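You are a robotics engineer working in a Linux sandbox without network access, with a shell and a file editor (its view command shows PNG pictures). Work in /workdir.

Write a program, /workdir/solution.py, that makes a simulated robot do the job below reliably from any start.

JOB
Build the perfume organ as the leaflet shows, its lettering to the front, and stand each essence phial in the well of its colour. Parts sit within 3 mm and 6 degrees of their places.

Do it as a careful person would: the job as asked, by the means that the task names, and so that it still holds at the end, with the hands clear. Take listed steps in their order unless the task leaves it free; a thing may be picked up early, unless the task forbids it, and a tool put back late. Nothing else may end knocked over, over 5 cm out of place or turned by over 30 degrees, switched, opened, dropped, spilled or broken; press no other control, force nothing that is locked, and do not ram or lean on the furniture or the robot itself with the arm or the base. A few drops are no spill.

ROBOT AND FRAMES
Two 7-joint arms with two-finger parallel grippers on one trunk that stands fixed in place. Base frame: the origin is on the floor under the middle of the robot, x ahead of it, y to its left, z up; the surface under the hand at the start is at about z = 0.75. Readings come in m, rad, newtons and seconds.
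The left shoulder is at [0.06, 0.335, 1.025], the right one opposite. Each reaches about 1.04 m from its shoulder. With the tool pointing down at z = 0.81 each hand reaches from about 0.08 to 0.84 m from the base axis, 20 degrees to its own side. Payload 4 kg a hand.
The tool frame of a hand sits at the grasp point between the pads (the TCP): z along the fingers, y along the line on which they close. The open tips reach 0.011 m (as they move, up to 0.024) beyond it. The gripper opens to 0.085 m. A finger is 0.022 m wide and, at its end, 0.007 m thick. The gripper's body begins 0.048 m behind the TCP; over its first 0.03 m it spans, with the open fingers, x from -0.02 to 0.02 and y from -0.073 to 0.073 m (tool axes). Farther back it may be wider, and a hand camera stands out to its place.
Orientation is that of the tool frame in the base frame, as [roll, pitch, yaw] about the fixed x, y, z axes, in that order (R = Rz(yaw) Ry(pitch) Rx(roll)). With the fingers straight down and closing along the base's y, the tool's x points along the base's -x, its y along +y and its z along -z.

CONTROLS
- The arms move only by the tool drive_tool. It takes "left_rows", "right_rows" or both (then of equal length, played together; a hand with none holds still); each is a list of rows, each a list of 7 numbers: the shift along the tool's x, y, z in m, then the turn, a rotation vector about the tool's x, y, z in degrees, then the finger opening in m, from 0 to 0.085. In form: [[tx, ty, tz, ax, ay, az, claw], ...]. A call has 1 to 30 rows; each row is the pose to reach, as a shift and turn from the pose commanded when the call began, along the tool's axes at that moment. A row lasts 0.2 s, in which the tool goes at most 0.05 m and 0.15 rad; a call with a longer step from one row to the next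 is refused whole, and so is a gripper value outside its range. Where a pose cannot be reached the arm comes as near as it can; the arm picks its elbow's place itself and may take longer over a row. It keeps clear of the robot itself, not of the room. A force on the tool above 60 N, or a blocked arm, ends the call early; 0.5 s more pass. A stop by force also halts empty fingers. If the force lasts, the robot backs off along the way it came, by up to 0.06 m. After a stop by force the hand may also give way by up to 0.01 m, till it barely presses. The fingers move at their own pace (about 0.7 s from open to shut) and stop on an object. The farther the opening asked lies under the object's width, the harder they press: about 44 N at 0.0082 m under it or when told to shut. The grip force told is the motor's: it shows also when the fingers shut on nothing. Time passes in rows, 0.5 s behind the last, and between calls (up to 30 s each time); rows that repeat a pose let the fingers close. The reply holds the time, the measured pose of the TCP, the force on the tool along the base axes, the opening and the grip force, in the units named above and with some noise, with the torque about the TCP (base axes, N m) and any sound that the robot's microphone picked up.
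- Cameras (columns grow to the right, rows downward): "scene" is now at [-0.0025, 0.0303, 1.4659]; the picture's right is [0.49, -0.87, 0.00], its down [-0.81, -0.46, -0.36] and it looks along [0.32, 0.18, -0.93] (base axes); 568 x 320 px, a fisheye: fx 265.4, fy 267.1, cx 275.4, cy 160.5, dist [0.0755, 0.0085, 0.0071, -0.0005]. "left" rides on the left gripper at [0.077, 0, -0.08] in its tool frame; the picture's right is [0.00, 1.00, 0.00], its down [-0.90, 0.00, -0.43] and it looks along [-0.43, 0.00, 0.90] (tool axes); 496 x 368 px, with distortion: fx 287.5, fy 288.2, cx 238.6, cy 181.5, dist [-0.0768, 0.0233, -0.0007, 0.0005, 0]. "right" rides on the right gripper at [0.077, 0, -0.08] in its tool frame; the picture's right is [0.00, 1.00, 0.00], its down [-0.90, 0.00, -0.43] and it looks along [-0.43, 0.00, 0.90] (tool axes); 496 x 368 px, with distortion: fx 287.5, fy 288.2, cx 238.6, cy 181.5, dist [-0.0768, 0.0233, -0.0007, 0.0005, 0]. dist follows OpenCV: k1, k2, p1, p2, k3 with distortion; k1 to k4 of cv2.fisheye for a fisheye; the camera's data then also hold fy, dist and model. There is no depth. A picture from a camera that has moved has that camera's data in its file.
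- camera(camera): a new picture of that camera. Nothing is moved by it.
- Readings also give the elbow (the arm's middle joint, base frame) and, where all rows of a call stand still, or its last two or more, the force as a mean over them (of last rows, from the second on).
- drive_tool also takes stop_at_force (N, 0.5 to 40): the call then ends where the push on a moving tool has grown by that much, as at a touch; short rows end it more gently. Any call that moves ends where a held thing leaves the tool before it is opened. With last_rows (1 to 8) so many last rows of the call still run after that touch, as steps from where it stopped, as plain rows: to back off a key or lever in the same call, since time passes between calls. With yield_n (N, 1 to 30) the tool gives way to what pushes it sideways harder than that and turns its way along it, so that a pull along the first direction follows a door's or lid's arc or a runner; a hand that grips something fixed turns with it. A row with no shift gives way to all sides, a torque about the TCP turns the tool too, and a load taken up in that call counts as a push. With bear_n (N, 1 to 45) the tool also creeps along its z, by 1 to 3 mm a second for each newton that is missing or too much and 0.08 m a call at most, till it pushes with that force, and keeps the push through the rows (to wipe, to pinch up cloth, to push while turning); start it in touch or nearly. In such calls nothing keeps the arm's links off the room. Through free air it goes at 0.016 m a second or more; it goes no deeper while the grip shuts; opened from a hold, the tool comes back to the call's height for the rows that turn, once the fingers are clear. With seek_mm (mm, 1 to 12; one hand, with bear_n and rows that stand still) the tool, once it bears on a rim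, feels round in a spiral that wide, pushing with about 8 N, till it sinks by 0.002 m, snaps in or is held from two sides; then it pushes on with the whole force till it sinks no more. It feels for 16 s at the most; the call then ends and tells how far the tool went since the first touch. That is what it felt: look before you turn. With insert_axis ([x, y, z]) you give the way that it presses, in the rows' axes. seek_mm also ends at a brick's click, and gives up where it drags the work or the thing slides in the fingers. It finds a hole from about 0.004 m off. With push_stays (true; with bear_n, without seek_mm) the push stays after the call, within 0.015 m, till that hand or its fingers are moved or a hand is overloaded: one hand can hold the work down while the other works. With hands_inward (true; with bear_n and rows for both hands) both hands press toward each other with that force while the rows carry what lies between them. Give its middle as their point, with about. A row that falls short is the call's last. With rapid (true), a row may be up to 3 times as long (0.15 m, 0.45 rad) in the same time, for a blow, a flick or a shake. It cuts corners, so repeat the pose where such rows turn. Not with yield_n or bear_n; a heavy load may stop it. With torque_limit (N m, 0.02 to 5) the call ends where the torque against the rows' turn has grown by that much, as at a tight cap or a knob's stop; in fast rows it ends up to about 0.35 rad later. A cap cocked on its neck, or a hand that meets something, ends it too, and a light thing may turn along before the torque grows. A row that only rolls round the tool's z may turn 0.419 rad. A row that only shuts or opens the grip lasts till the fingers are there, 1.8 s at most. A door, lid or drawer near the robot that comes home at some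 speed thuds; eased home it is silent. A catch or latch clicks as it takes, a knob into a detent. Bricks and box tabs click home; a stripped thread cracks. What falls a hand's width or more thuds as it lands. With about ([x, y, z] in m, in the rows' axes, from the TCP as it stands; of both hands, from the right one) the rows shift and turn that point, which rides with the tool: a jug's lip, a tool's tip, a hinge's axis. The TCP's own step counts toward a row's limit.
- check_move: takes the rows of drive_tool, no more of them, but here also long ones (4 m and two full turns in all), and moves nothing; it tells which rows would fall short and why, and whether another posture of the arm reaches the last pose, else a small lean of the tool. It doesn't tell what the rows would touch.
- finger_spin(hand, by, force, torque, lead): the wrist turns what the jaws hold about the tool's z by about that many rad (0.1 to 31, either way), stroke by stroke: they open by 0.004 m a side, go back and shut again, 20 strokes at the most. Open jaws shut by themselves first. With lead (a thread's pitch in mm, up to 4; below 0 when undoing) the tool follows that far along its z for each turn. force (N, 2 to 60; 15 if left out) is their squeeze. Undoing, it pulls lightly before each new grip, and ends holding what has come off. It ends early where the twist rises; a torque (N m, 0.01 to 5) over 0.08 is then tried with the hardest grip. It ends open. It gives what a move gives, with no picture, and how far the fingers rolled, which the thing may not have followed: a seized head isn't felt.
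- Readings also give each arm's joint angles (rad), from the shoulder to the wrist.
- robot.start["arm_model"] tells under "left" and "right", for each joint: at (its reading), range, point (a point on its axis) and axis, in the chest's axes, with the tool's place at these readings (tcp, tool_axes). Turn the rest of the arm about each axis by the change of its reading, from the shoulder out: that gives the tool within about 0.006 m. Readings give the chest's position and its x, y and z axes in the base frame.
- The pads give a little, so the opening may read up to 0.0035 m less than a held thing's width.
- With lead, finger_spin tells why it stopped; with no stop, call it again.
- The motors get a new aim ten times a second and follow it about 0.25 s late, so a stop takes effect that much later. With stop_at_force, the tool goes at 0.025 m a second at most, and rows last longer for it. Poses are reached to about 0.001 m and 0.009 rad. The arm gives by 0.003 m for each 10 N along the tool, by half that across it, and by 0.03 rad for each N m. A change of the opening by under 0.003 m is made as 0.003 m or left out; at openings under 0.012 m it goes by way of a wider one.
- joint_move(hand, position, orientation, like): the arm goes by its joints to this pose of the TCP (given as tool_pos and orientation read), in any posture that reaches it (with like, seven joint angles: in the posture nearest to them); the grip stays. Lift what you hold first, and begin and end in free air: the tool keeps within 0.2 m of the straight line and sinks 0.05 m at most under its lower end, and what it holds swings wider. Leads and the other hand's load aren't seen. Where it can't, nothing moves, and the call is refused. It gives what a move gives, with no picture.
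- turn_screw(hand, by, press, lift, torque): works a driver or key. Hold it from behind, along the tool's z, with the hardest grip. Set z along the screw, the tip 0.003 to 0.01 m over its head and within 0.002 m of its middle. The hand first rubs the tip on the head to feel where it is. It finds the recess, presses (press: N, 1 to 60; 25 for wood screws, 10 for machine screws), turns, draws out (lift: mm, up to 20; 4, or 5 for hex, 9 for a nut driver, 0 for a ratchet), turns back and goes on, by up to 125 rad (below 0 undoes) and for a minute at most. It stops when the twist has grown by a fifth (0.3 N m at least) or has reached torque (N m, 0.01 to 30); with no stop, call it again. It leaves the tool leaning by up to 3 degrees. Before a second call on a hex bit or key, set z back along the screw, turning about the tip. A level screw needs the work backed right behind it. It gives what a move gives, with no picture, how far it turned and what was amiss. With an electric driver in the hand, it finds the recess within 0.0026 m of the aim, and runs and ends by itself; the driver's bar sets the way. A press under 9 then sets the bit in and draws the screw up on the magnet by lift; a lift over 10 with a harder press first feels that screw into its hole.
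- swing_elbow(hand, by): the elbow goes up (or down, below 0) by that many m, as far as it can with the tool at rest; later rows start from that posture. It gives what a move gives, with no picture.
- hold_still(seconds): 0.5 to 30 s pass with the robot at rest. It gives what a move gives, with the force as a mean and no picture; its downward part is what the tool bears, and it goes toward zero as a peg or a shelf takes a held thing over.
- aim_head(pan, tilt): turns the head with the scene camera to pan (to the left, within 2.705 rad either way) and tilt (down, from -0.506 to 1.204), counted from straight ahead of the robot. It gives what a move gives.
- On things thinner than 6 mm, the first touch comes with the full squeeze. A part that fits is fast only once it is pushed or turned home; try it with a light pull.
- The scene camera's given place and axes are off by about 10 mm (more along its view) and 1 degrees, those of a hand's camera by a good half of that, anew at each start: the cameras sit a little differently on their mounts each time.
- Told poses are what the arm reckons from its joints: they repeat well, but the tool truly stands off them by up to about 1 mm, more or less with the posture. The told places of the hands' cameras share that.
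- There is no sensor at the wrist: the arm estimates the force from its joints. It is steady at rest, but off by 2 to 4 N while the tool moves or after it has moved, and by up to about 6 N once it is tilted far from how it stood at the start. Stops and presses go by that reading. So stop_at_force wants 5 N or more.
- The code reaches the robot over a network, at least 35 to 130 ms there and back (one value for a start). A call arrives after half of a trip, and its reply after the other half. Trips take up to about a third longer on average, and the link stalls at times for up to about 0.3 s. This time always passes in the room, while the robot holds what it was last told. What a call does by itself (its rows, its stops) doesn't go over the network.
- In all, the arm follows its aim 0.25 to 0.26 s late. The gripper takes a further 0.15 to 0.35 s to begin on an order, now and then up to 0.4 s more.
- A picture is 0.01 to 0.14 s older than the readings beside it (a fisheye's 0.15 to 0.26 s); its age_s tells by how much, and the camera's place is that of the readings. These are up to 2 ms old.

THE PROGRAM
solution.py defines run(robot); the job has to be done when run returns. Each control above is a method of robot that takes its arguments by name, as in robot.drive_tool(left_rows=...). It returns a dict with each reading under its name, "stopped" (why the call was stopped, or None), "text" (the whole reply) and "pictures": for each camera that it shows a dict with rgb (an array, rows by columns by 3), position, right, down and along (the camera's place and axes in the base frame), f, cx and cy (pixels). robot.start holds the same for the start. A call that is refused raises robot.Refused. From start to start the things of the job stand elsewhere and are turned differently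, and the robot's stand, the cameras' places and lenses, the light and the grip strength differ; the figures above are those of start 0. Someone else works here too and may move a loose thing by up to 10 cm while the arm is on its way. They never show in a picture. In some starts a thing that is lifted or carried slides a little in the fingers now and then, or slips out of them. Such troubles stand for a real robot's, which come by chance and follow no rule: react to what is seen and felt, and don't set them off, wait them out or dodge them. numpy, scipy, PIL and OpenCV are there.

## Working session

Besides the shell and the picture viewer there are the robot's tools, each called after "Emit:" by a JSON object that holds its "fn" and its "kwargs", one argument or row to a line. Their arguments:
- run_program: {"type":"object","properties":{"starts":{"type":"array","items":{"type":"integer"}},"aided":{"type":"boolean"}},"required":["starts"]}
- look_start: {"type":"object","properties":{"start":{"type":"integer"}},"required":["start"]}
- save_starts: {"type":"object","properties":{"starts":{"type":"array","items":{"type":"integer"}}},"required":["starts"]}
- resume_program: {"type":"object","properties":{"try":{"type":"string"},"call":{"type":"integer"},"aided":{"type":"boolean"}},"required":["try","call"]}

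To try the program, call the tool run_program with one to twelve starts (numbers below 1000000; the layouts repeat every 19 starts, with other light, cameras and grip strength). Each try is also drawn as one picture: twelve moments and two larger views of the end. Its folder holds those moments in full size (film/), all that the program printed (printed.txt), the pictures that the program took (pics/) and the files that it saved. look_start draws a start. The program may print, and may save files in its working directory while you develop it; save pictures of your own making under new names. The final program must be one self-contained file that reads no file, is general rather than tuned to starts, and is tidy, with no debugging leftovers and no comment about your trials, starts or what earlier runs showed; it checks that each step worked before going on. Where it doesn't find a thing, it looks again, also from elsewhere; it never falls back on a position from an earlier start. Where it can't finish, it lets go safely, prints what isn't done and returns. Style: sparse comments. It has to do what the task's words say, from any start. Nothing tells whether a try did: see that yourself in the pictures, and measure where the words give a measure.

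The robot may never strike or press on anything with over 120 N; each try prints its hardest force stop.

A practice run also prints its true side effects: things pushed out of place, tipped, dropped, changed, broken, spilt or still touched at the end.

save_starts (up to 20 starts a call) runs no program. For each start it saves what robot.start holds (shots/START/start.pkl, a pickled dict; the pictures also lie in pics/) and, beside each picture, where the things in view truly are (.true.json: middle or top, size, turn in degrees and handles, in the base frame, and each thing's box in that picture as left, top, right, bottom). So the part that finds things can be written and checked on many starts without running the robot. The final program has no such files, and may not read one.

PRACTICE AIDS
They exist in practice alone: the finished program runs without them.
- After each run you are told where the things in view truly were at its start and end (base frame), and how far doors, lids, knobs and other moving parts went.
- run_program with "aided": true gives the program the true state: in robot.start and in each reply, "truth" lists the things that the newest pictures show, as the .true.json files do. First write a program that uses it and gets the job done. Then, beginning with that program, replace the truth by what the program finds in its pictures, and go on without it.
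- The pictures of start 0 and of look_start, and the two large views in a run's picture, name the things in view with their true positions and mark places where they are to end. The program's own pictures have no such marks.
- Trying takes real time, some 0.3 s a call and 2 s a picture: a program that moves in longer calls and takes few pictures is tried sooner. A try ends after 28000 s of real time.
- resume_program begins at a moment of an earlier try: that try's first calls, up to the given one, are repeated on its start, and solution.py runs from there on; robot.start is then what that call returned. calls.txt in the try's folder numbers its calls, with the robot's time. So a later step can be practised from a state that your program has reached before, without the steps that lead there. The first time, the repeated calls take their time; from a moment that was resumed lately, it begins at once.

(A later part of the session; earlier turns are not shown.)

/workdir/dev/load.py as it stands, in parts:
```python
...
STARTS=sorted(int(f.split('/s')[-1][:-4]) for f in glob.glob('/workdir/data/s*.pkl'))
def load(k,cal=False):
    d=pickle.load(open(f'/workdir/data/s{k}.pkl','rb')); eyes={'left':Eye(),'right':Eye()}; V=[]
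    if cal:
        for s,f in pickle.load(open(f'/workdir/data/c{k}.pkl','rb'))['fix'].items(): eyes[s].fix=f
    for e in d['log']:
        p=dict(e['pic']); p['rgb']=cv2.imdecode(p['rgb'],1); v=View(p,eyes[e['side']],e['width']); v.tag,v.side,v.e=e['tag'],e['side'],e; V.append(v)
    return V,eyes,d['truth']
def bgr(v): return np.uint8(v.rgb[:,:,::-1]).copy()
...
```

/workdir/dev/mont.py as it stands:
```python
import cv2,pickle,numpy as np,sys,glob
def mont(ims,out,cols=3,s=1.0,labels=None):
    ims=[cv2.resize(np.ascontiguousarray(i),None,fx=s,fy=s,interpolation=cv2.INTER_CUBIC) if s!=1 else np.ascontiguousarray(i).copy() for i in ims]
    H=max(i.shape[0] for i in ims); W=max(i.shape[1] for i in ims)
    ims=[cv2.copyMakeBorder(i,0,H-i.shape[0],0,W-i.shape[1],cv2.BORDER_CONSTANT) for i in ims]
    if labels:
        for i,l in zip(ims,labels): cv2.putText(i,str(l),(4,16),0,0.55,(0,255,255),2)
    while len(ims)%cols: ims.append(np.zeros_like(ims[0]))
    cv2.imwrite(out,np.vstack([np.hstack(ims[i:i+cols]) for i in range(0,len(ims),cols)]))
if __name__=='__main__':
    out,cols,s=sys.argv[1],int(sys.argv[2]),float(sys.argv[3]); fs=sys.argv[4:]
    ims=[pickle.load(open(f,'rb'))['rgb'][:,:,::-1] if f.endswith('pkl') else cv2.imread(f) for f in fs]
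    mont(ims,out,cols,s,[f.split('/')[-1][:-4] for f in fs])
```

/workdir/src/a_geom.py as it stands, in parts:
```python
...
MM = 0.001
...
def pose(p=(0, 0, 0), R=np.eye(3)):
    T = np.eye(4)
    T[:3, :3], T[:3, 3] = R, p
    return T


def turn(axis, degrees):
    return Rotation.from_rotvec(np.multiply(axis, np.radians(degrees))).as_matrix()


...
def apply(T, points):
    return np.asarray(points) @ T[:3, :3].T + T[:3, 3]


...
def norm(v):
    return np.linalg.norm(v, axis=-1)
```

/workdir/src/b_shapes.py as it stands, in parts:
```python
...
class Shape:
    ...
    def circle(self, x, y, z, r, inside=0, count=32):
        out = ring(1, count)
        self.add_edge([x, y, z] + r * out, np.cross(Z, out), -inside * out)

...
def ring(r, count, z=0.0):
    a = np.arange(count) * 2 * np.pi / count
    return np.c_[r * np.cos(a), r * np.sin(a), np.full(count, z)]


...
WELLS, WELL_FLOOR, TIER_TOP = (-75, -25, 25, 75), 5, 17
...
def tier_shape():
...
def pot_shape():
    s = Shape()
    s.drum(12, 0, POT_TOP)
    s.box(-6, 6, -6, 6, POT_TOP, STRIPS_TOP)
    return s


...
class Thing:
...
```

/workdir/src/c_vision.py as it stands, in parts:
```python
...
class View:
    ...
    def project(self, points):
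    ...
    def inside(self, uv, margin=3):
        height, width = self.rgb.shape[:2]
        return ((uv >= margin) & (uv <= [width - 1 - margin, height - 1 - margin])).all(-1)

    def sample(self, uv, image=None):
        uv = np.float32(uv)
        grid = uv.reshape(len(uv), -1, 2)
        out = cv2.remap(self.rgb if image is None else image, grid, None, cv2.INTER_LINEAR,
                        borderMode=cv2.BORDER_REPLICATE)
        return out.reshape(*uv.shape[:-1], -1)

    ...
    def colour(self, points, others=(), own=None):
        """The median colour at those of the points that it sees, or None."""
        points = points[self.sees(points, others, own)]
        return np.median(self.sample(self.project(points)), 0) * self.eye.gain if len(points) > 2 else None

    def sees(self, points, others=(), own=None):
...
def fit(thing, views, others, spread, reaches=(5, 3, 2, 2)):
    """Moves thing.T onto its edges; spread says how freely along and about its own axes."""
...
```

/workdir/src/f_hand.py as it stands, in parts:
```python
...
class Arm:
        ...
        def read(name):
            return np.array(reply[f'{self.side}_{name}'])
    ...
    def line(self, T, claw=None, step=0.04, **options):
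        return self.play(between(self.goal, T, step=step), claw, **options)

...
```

View /workdir/v/m.png

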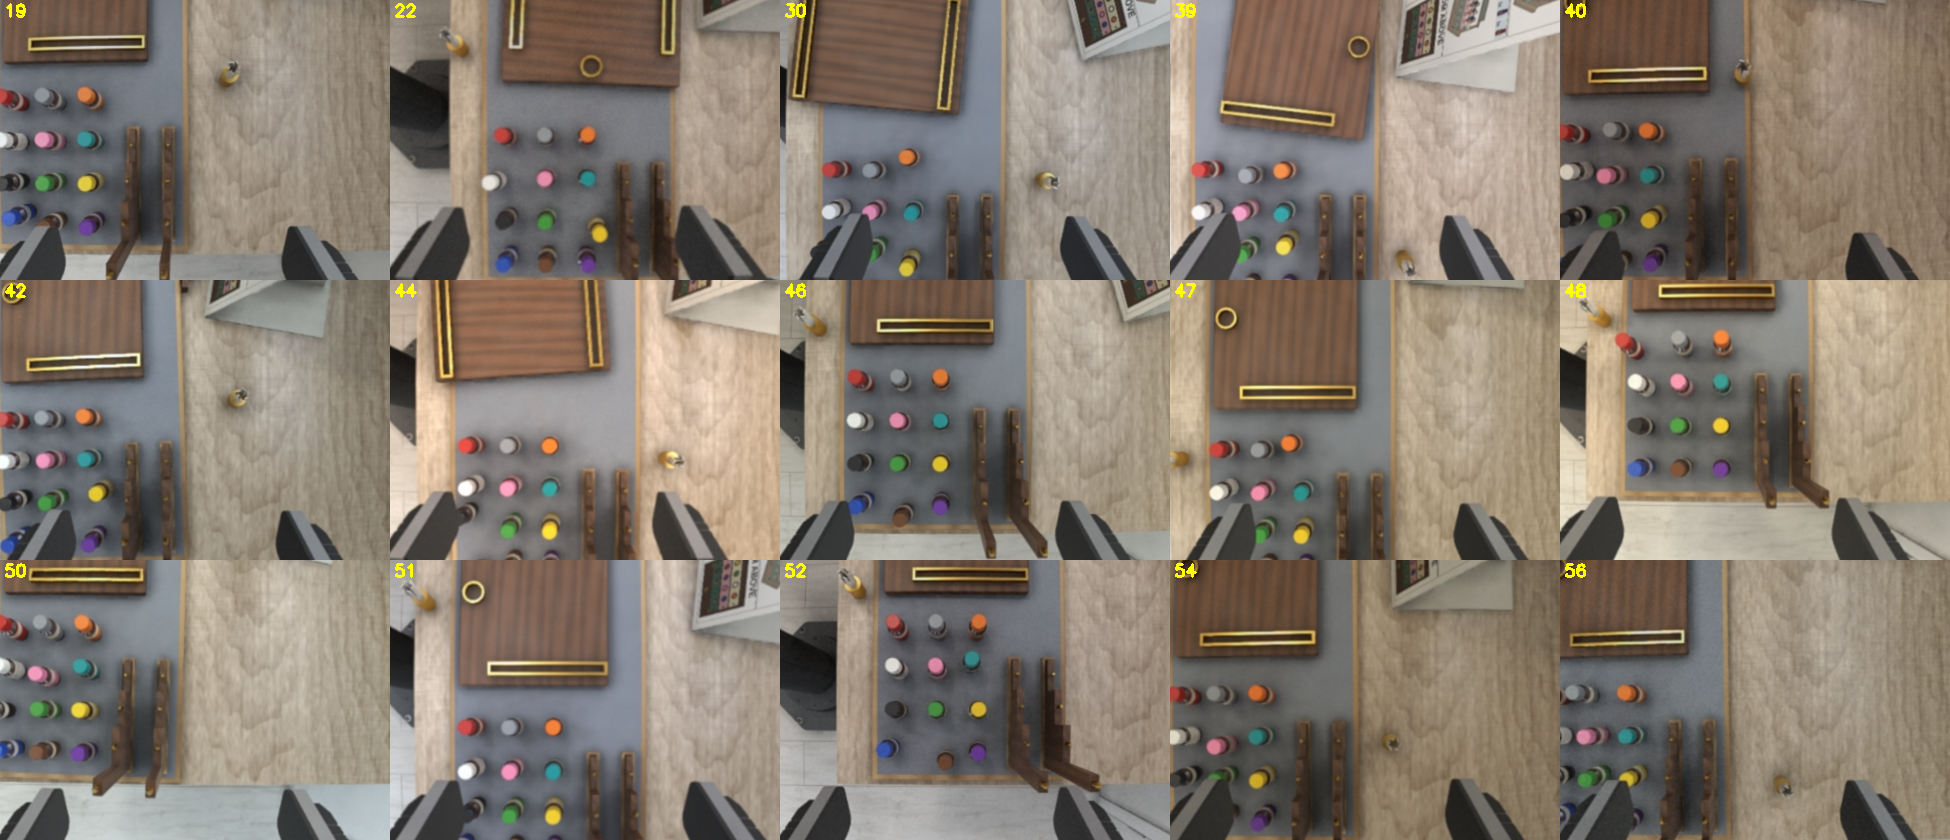

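```bash
cd /workdir && cat >> dev/load.py <<'E'
WOOD_=np.array([118,88,72.])
def loadn(k):
    V,eyes,tr=load(k,True); c=pickle.load(open(f'/workdir/data/c{k}.pkl','rb'))
    P=np.array([[x,y,14] for x in range(-90,91,10) for y in range(-60,101,10)])*MM
    for s in ('right','left'):
        cs=np.array([c_ for c_ in (v.colour(apply(c['base'][s],P)) for v in V if v.side==s) if c_ is not None]); eyes[s].gain=WOOD_/np.median(cs,0)
    return V,eyes,tr,c
E
cat > /tmp/t.py <<'E'
exec(open('dev/load.py').read())
from collections import defaultdict
D=defaultdict(list)
def hue(c): l=np.log(np.asarray(c)+8); return np.stack([l[...,0]-l[...,1],l[...,2]-l[...,1],l.mean(-1)],-1)
for k in STARTS:
    V,eyes,tr,c=loadn(k); views=[v for v in V if v.tag!='close']; seen=set()
    def add(n,T,P,vs=views,own=None):
        cs=[x for x in (v.colour(apply(T,P),(),own) for v in vs) if x is not None]
        if cs: D[n].append(np.median(cs,0))
    for t in tr.values():
        key=(t['name'],tuple(t['centre']))
        if key in seen: continue
        seen.add(key)
        T=pose([*t['centre'][:2],t['foot_top_z'][0]],turn(Z,t['yaw']))
        if 'phial' in t['name']: add(t['name'].split()[0],T,ring(.004,8,.058))
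        if 'tier' in t['name'] and not t['tilt']:
            th=Thing('','',tier_shape(),T); fit(th,views,[],[.01,.01,.006,.1,.1,.05])
            add(t['name'],th.T,np.array([[x,y,17] for x in (-100,-50,0,50,100) for y in (-14,0,14)])*MM)
            for i,x in enumerate(WELLS):
                vs=[v for v in views if norm(v.T[:2,3]-apply(th.T,[x*MM,0,0])[:2])<.2]
                add(t['name']+str(i),th.T,ring(.004,8,.005)+[x*MM,0,0],vs)
        if 'cheek' in t['name']:
            for v in views:
                P=apply(T,np.array([[0,-10,40],[0,30,40],[0,40,70],[0,71,60],[0,71,100],[0,71,140]])*MM); P=P[v.sees(P)]
                if len(P): D['cheek']+=list(v.sample(v.project(P))[:,:]*v.eye.gain)
    for p in ([.62,-.06],):
        if k==19:
            th=Thing('','',pot_shape(),pose([.618,-.059,.75]))
            for v in views:
                P=apply(th.T,np.array([[0,0,8],[0,0,15],[0,0,22],[0,0,50]])*MM)
                if v.sees(P).all(): print((v.sample(v.project(P))*v.eye.gain).round().ravel())
    add('mat',c['base']['right'],np.array([[x,0,0] for x in (-150,150,-155,155)])*MM)
    add('table',np.eye(4),np.array([[c['base']['right'][0,3]+.25,c['base']['right'][1,3]-.2+y,.75] for y in (0,.01,.02,.03)]))
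    P=np.array([[x,y,14] for x in range(-90,91,10) for y in range(-60,101,10)])*MM
    for v in views[5:7]: D['wood']+=list(v.sample(v.project(apply(c['base']['right'],P)))*v.eye.gain)
for n,c in D.items():
    c=np.array(c); h=hue(c); print('%-12s'%n,len(c),np.median(c,0).round(),np.median(h,0),1.48*np.median(abs(h-np.median(h,0)),0))
E
python3 /tmp/t.py
```

```text
[133.  92.  38. 148. 114.  55. 137. 116.  82. 142. 131. 123.]
[130. 107.  67. 123. 108.  86. 124. 113. 102.  59.  53.  47.]
[173. 136.  72. 169. 138.  85. 139. 120.  97. 153. 141. 129.]
[156. 131.  94. 163. 145. 123. 169. 155. 141.  85.  75.  62.]
[127.  88.  37. 125.  93.  43. 126. 105.  76. 126. 115. 105.]
[153. 106.  43. 157. 109.  45. 134. 100.  52. 132. 119. 108.]
[128.  87.  34. 127.  89.  37. 113.  92.  62. 149. 137. 127.]
[115.  81.  35. 104.  79.  37. 116. 102.  87. 152. 141. 133.]
[127.  92.  43. 123.  99.  63. 137. 125. 114. 157. 149. 144.]
[132.  92.  40. 118.  87.  39. 100.  85.  66. 134. 122. 113.]
[142.  98.  40. 141.  99.  43. 117.  93.  61. 163. 152. 145.]
cheek        666 [73. 54. 42.] [ 0.27 -0.19  4.15] [0.04 0.06 0.2 ]
green tier   15 [104. 135. 109.] [-0.25 -0.19  4.81] [0.02 0.02 0.02]
green tier0  15 [55. 40. 32.] [ 0.27 -0.18  3.9 ] [0.01 0.02 0.1 ]
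green tier1  15 [31. 31. 31.] [0.02 0.   3.66] [0.02 0.02 0.09]
green tier2  15 [32. 68. 69.] [-0.67  0.01  4.11] [0.02 0.01 0.04]
green tier3  15 [71. 70. 72.] [0.   0.01 4.37] [0.01 0.02 0.05]
brown        15 [114.  78.  59.] [ 0.35 -0.25  4.48] [0.03 0.04 0.05]
black        15 [73. 71. 72.] [0.03 0.01 4.38] [0.02 0.02 0.09]
teal         15 [ 52. 144. 146.] [-0.93  0.01  4.73] [0.08 0.01 0.07]
grey         15 [150. 151. 155.] [0.   0.03 5.06] [0.01 0.01 0.03]
pink tier    15 [233. 187. 192.] [0.2  0.03 5.35] [0.02 0.01 0.03]
pink tier0   14 [93. 34. 32.] [ 0.88 -0.03  4.01] [0.02 0.02 0.07]
pink tier1   15 [60. 38. 76.] [0.38 0.61 4.16] [0.01 0.02 0.08]
pink tier2   15 [123.  67.  84.] [0.55 0.2  4.57] [0.01 0.01 0.04]
pink tier3   15 [37. 46. 89.] [-0.19  0.57  4.12] [0.02 0.02 0.05]
red          15 [198.  66.  60.] [ 1.   -0.08  4.61] [0.06 0.01 0.06]
purple       15 [111.  68. 151.] [0.44 0.7  4.72] [0.05 0.07 0.06]
pink         15 [236. 146. 181.] [0.48 0.2  5.26] [0.04 0.03 0.03]
blue         15 [ 68.  95. 187.] [-0.29  0.63  4.74] [0.04 0.02 0.11]
yellow       15 [226. 195.  58.] [ 0.17 -1.14  4.98] [0.03 0.08 0.06]
green        15 [ 85. 151.  79.] [-0.56 -0.62  4.69] [0.06 0.06 0.08]
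mat          15 [113. 114. 121.] [0.01 0.05 4.82] [0.01 0.02 0.04]
table        15 [171. 154. 137.] [ 0.11 -0.12  5.08] [0.02 0.02 0.06]
wood         9690 [119.  89.  73.] [ 0.27 -0.18  4.61] [0.03 0.04 0.1 ]
cream tier   13 [242. 230. 205.] [ 0.04 -0.1   5.45] [0.01 0.02 0.03]
cream tier0  13 [125.  97.  32.] [ 0.22 -0.98  4.4 ] [0.01 0.04 0.1 ]
cream tier1  13 [46. 74. 38.] [-0.43 -0.57  4.06] [0.03 0.02 0.11]
cream tier2  13 [130. 124. 117.] [ 0.06 -0.04  4.88] [0.01 0.01 0.1 ]
cream tier3  13 [125.  63.  32.] [ 0.64 -0.56  4.29] [0.02 0.02 0.05]
```

```bash
cd /workdir && cat > /tmp/t.py <<'E'
exec(open('dev/load.py').read())
V,eyes,tr,c=loadn(19)
T=pose([.728,.302,.75],turn(Z,-81)); ims=[]
w,d0,d1,h=170,-60,60,266
for i in (4,14,16,17,18,21):
    v=V[i]; im=cv2.resize(bgr(v),None,fx=1.3,fy=1.3)
    P=np.array([[-w,d0,0],[w,d0,0],[w,d1,h],[-w,d1,h],[-w,d0,0],[-w,d1,0],[w,d1,0],[w,d0,0]])*MM
    for a,b in zip(P,P[1:]):
        for u in v.project(apply(T,np.linspace(a,b,25))): 
            if abs(u).max()<2000: cv2.circle(im,(int(u[0]*1.3),int(u[1]*1.3)),1,(0,0,255),-1)
    ims.append(im)
mont(ims,'v/m.png',3)
E
python3 /tmp/t.py; grep -l leaflet -r runs/*/pics/*.json shots/*/pics/*.json 2>/dev/null | head -3
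```

```text
(no output)
```

View /workdir/v/m.png

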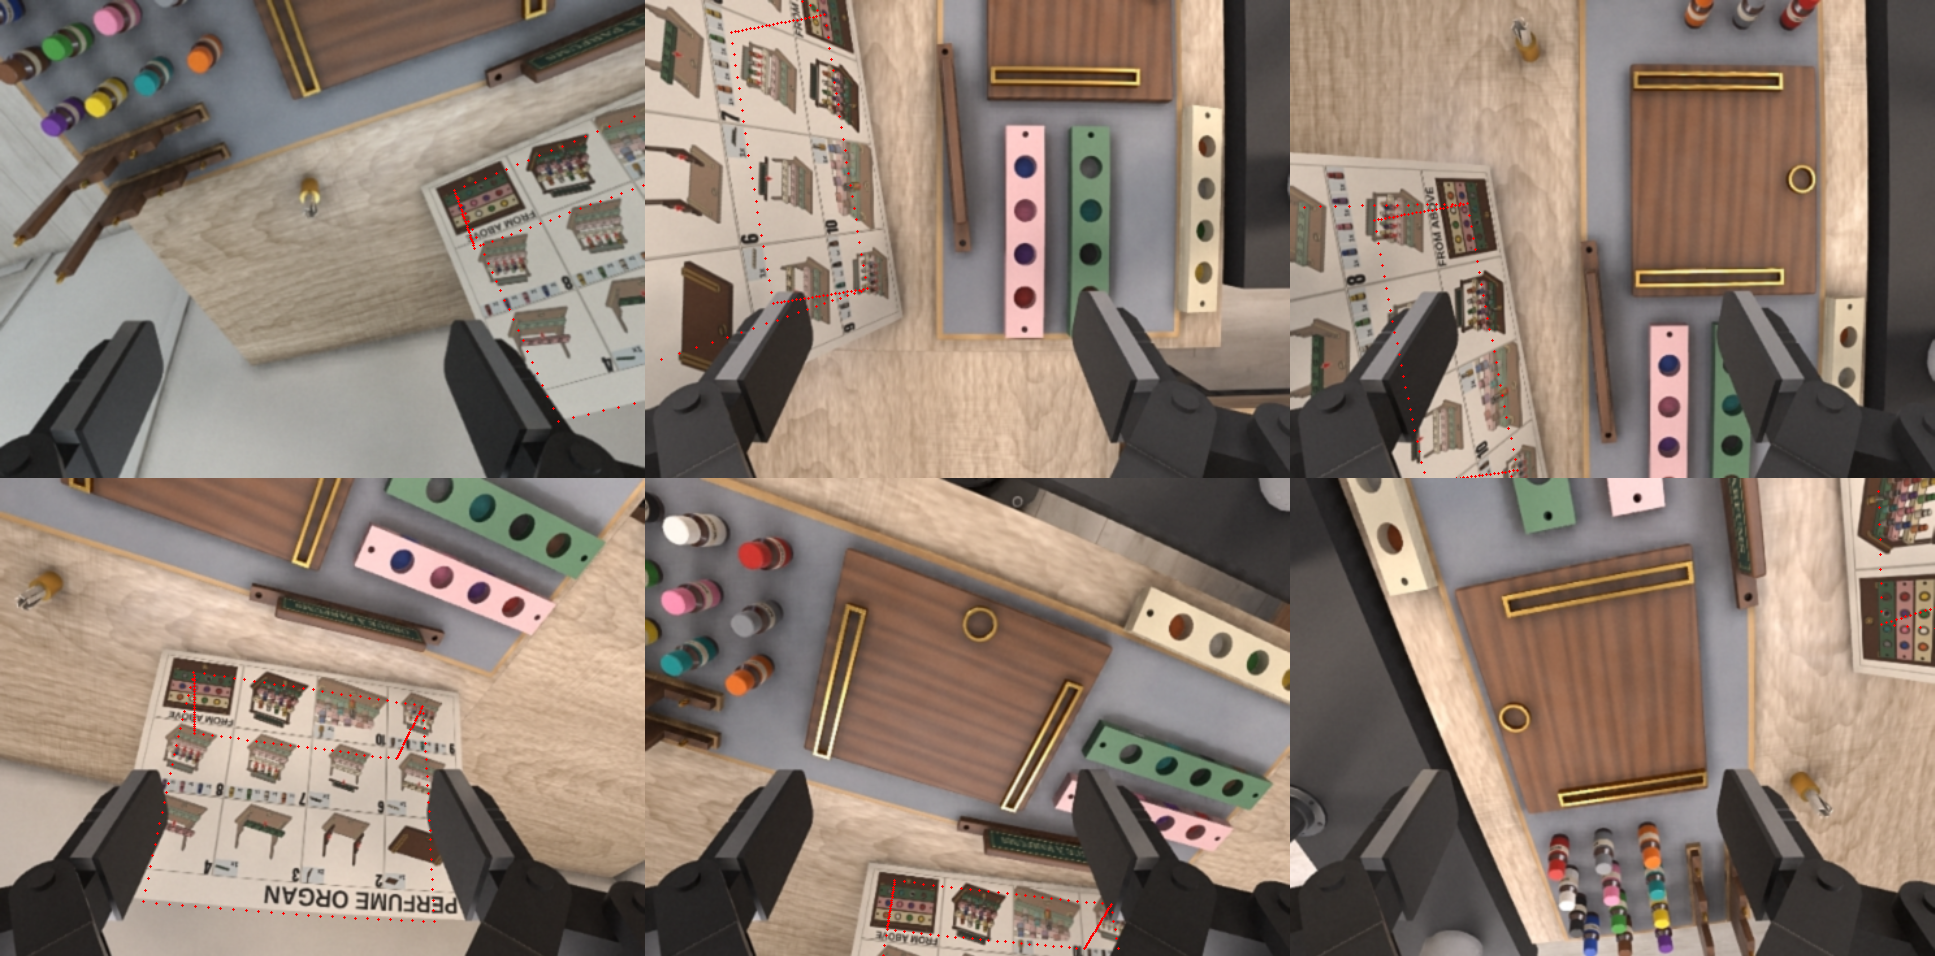

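```bash
cd /workdir && cat > /tmp/t.py <<'E'
exec(open('dev/load.py').read())
from scipy.optimize import minimize
V,eyes,tr,c=loadn(19)
def plane(p):
    return pose([.728,.302,.883],turn(Z,-81+p[0])@turn(X,90-p[1]))@pose([0,0,p[2]*MM])
g=np.stack([*np.meshgrid(np.arange(-240,240,1.),np.arange(200,-200,-1.)),np.zeros((400,480))],-1)*MM
def rect(v,T):
    uv=v.project(apply(T,g)); return v.sample(uv), v.inside(uv)&(v.sample(uv,v.free)[...,0]>.99)
vs=[V[i] for i in (4,13,14,15,16,17)]
def cost(p):
    R=[rect(v,plane(p)) for v in vs]; a,ma=R[-1]; a=cv2.GaussianBlur(a.mean(2),(0,0),2); t=0
    for b,mb in R[:-1]:
        m=ma&mb; m[:50]=m[-50:]=0; m[:,:50]=m[:,-50:]=0
        if m.sum()>500: t-=np.corrcoef(a[m],cv2.GaussianBlur(b.mean(2),(0,0),2)[m])[0,1]
    return t
r=minimize(cost,[0,35,0],method='Nelder-Mead',options=dict(initial_simplex=[[0,35,0],[1,35,0],[0,38,0],[0,35,5]],xatol=.05)); print(r.x,r.fun)
R=[rect(v,plane(r.x)) for v in vs]
im=sum(a*m[...,None] for a,m in R)/(sum(m for a,m in R)[...,None]+1e-3)
im=cv2.resize(np.uint8(im[:,:,::-1]),None,fx=2.5,fy=2.5,interpolation=cv2.INTER_CUBIC)
for x in range(-200,201,50): cv2.putText(im,str(x),(int((x+240)*2.5),15),0,.5,(0,0,255),1); cv2.line(im,(int((x+240)*2.5),0),(int((x+240)*2.5),25),(0,0,255))
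for y in range(-150,151,50): cv2.putText(im,str(y),(0,int((200-y)*2.5)),0,.5,(0,0,255),1); cv2.line(im,(0,int((200-y)*2.5)),(25,int((200-y)*2.5)),(0,0,255))
cv2.imwrite('v/m.png',im)
E
python3 /tmp/t.py
```

```text
[ 0.28 29.73 19.15] -4.905085272560452
```

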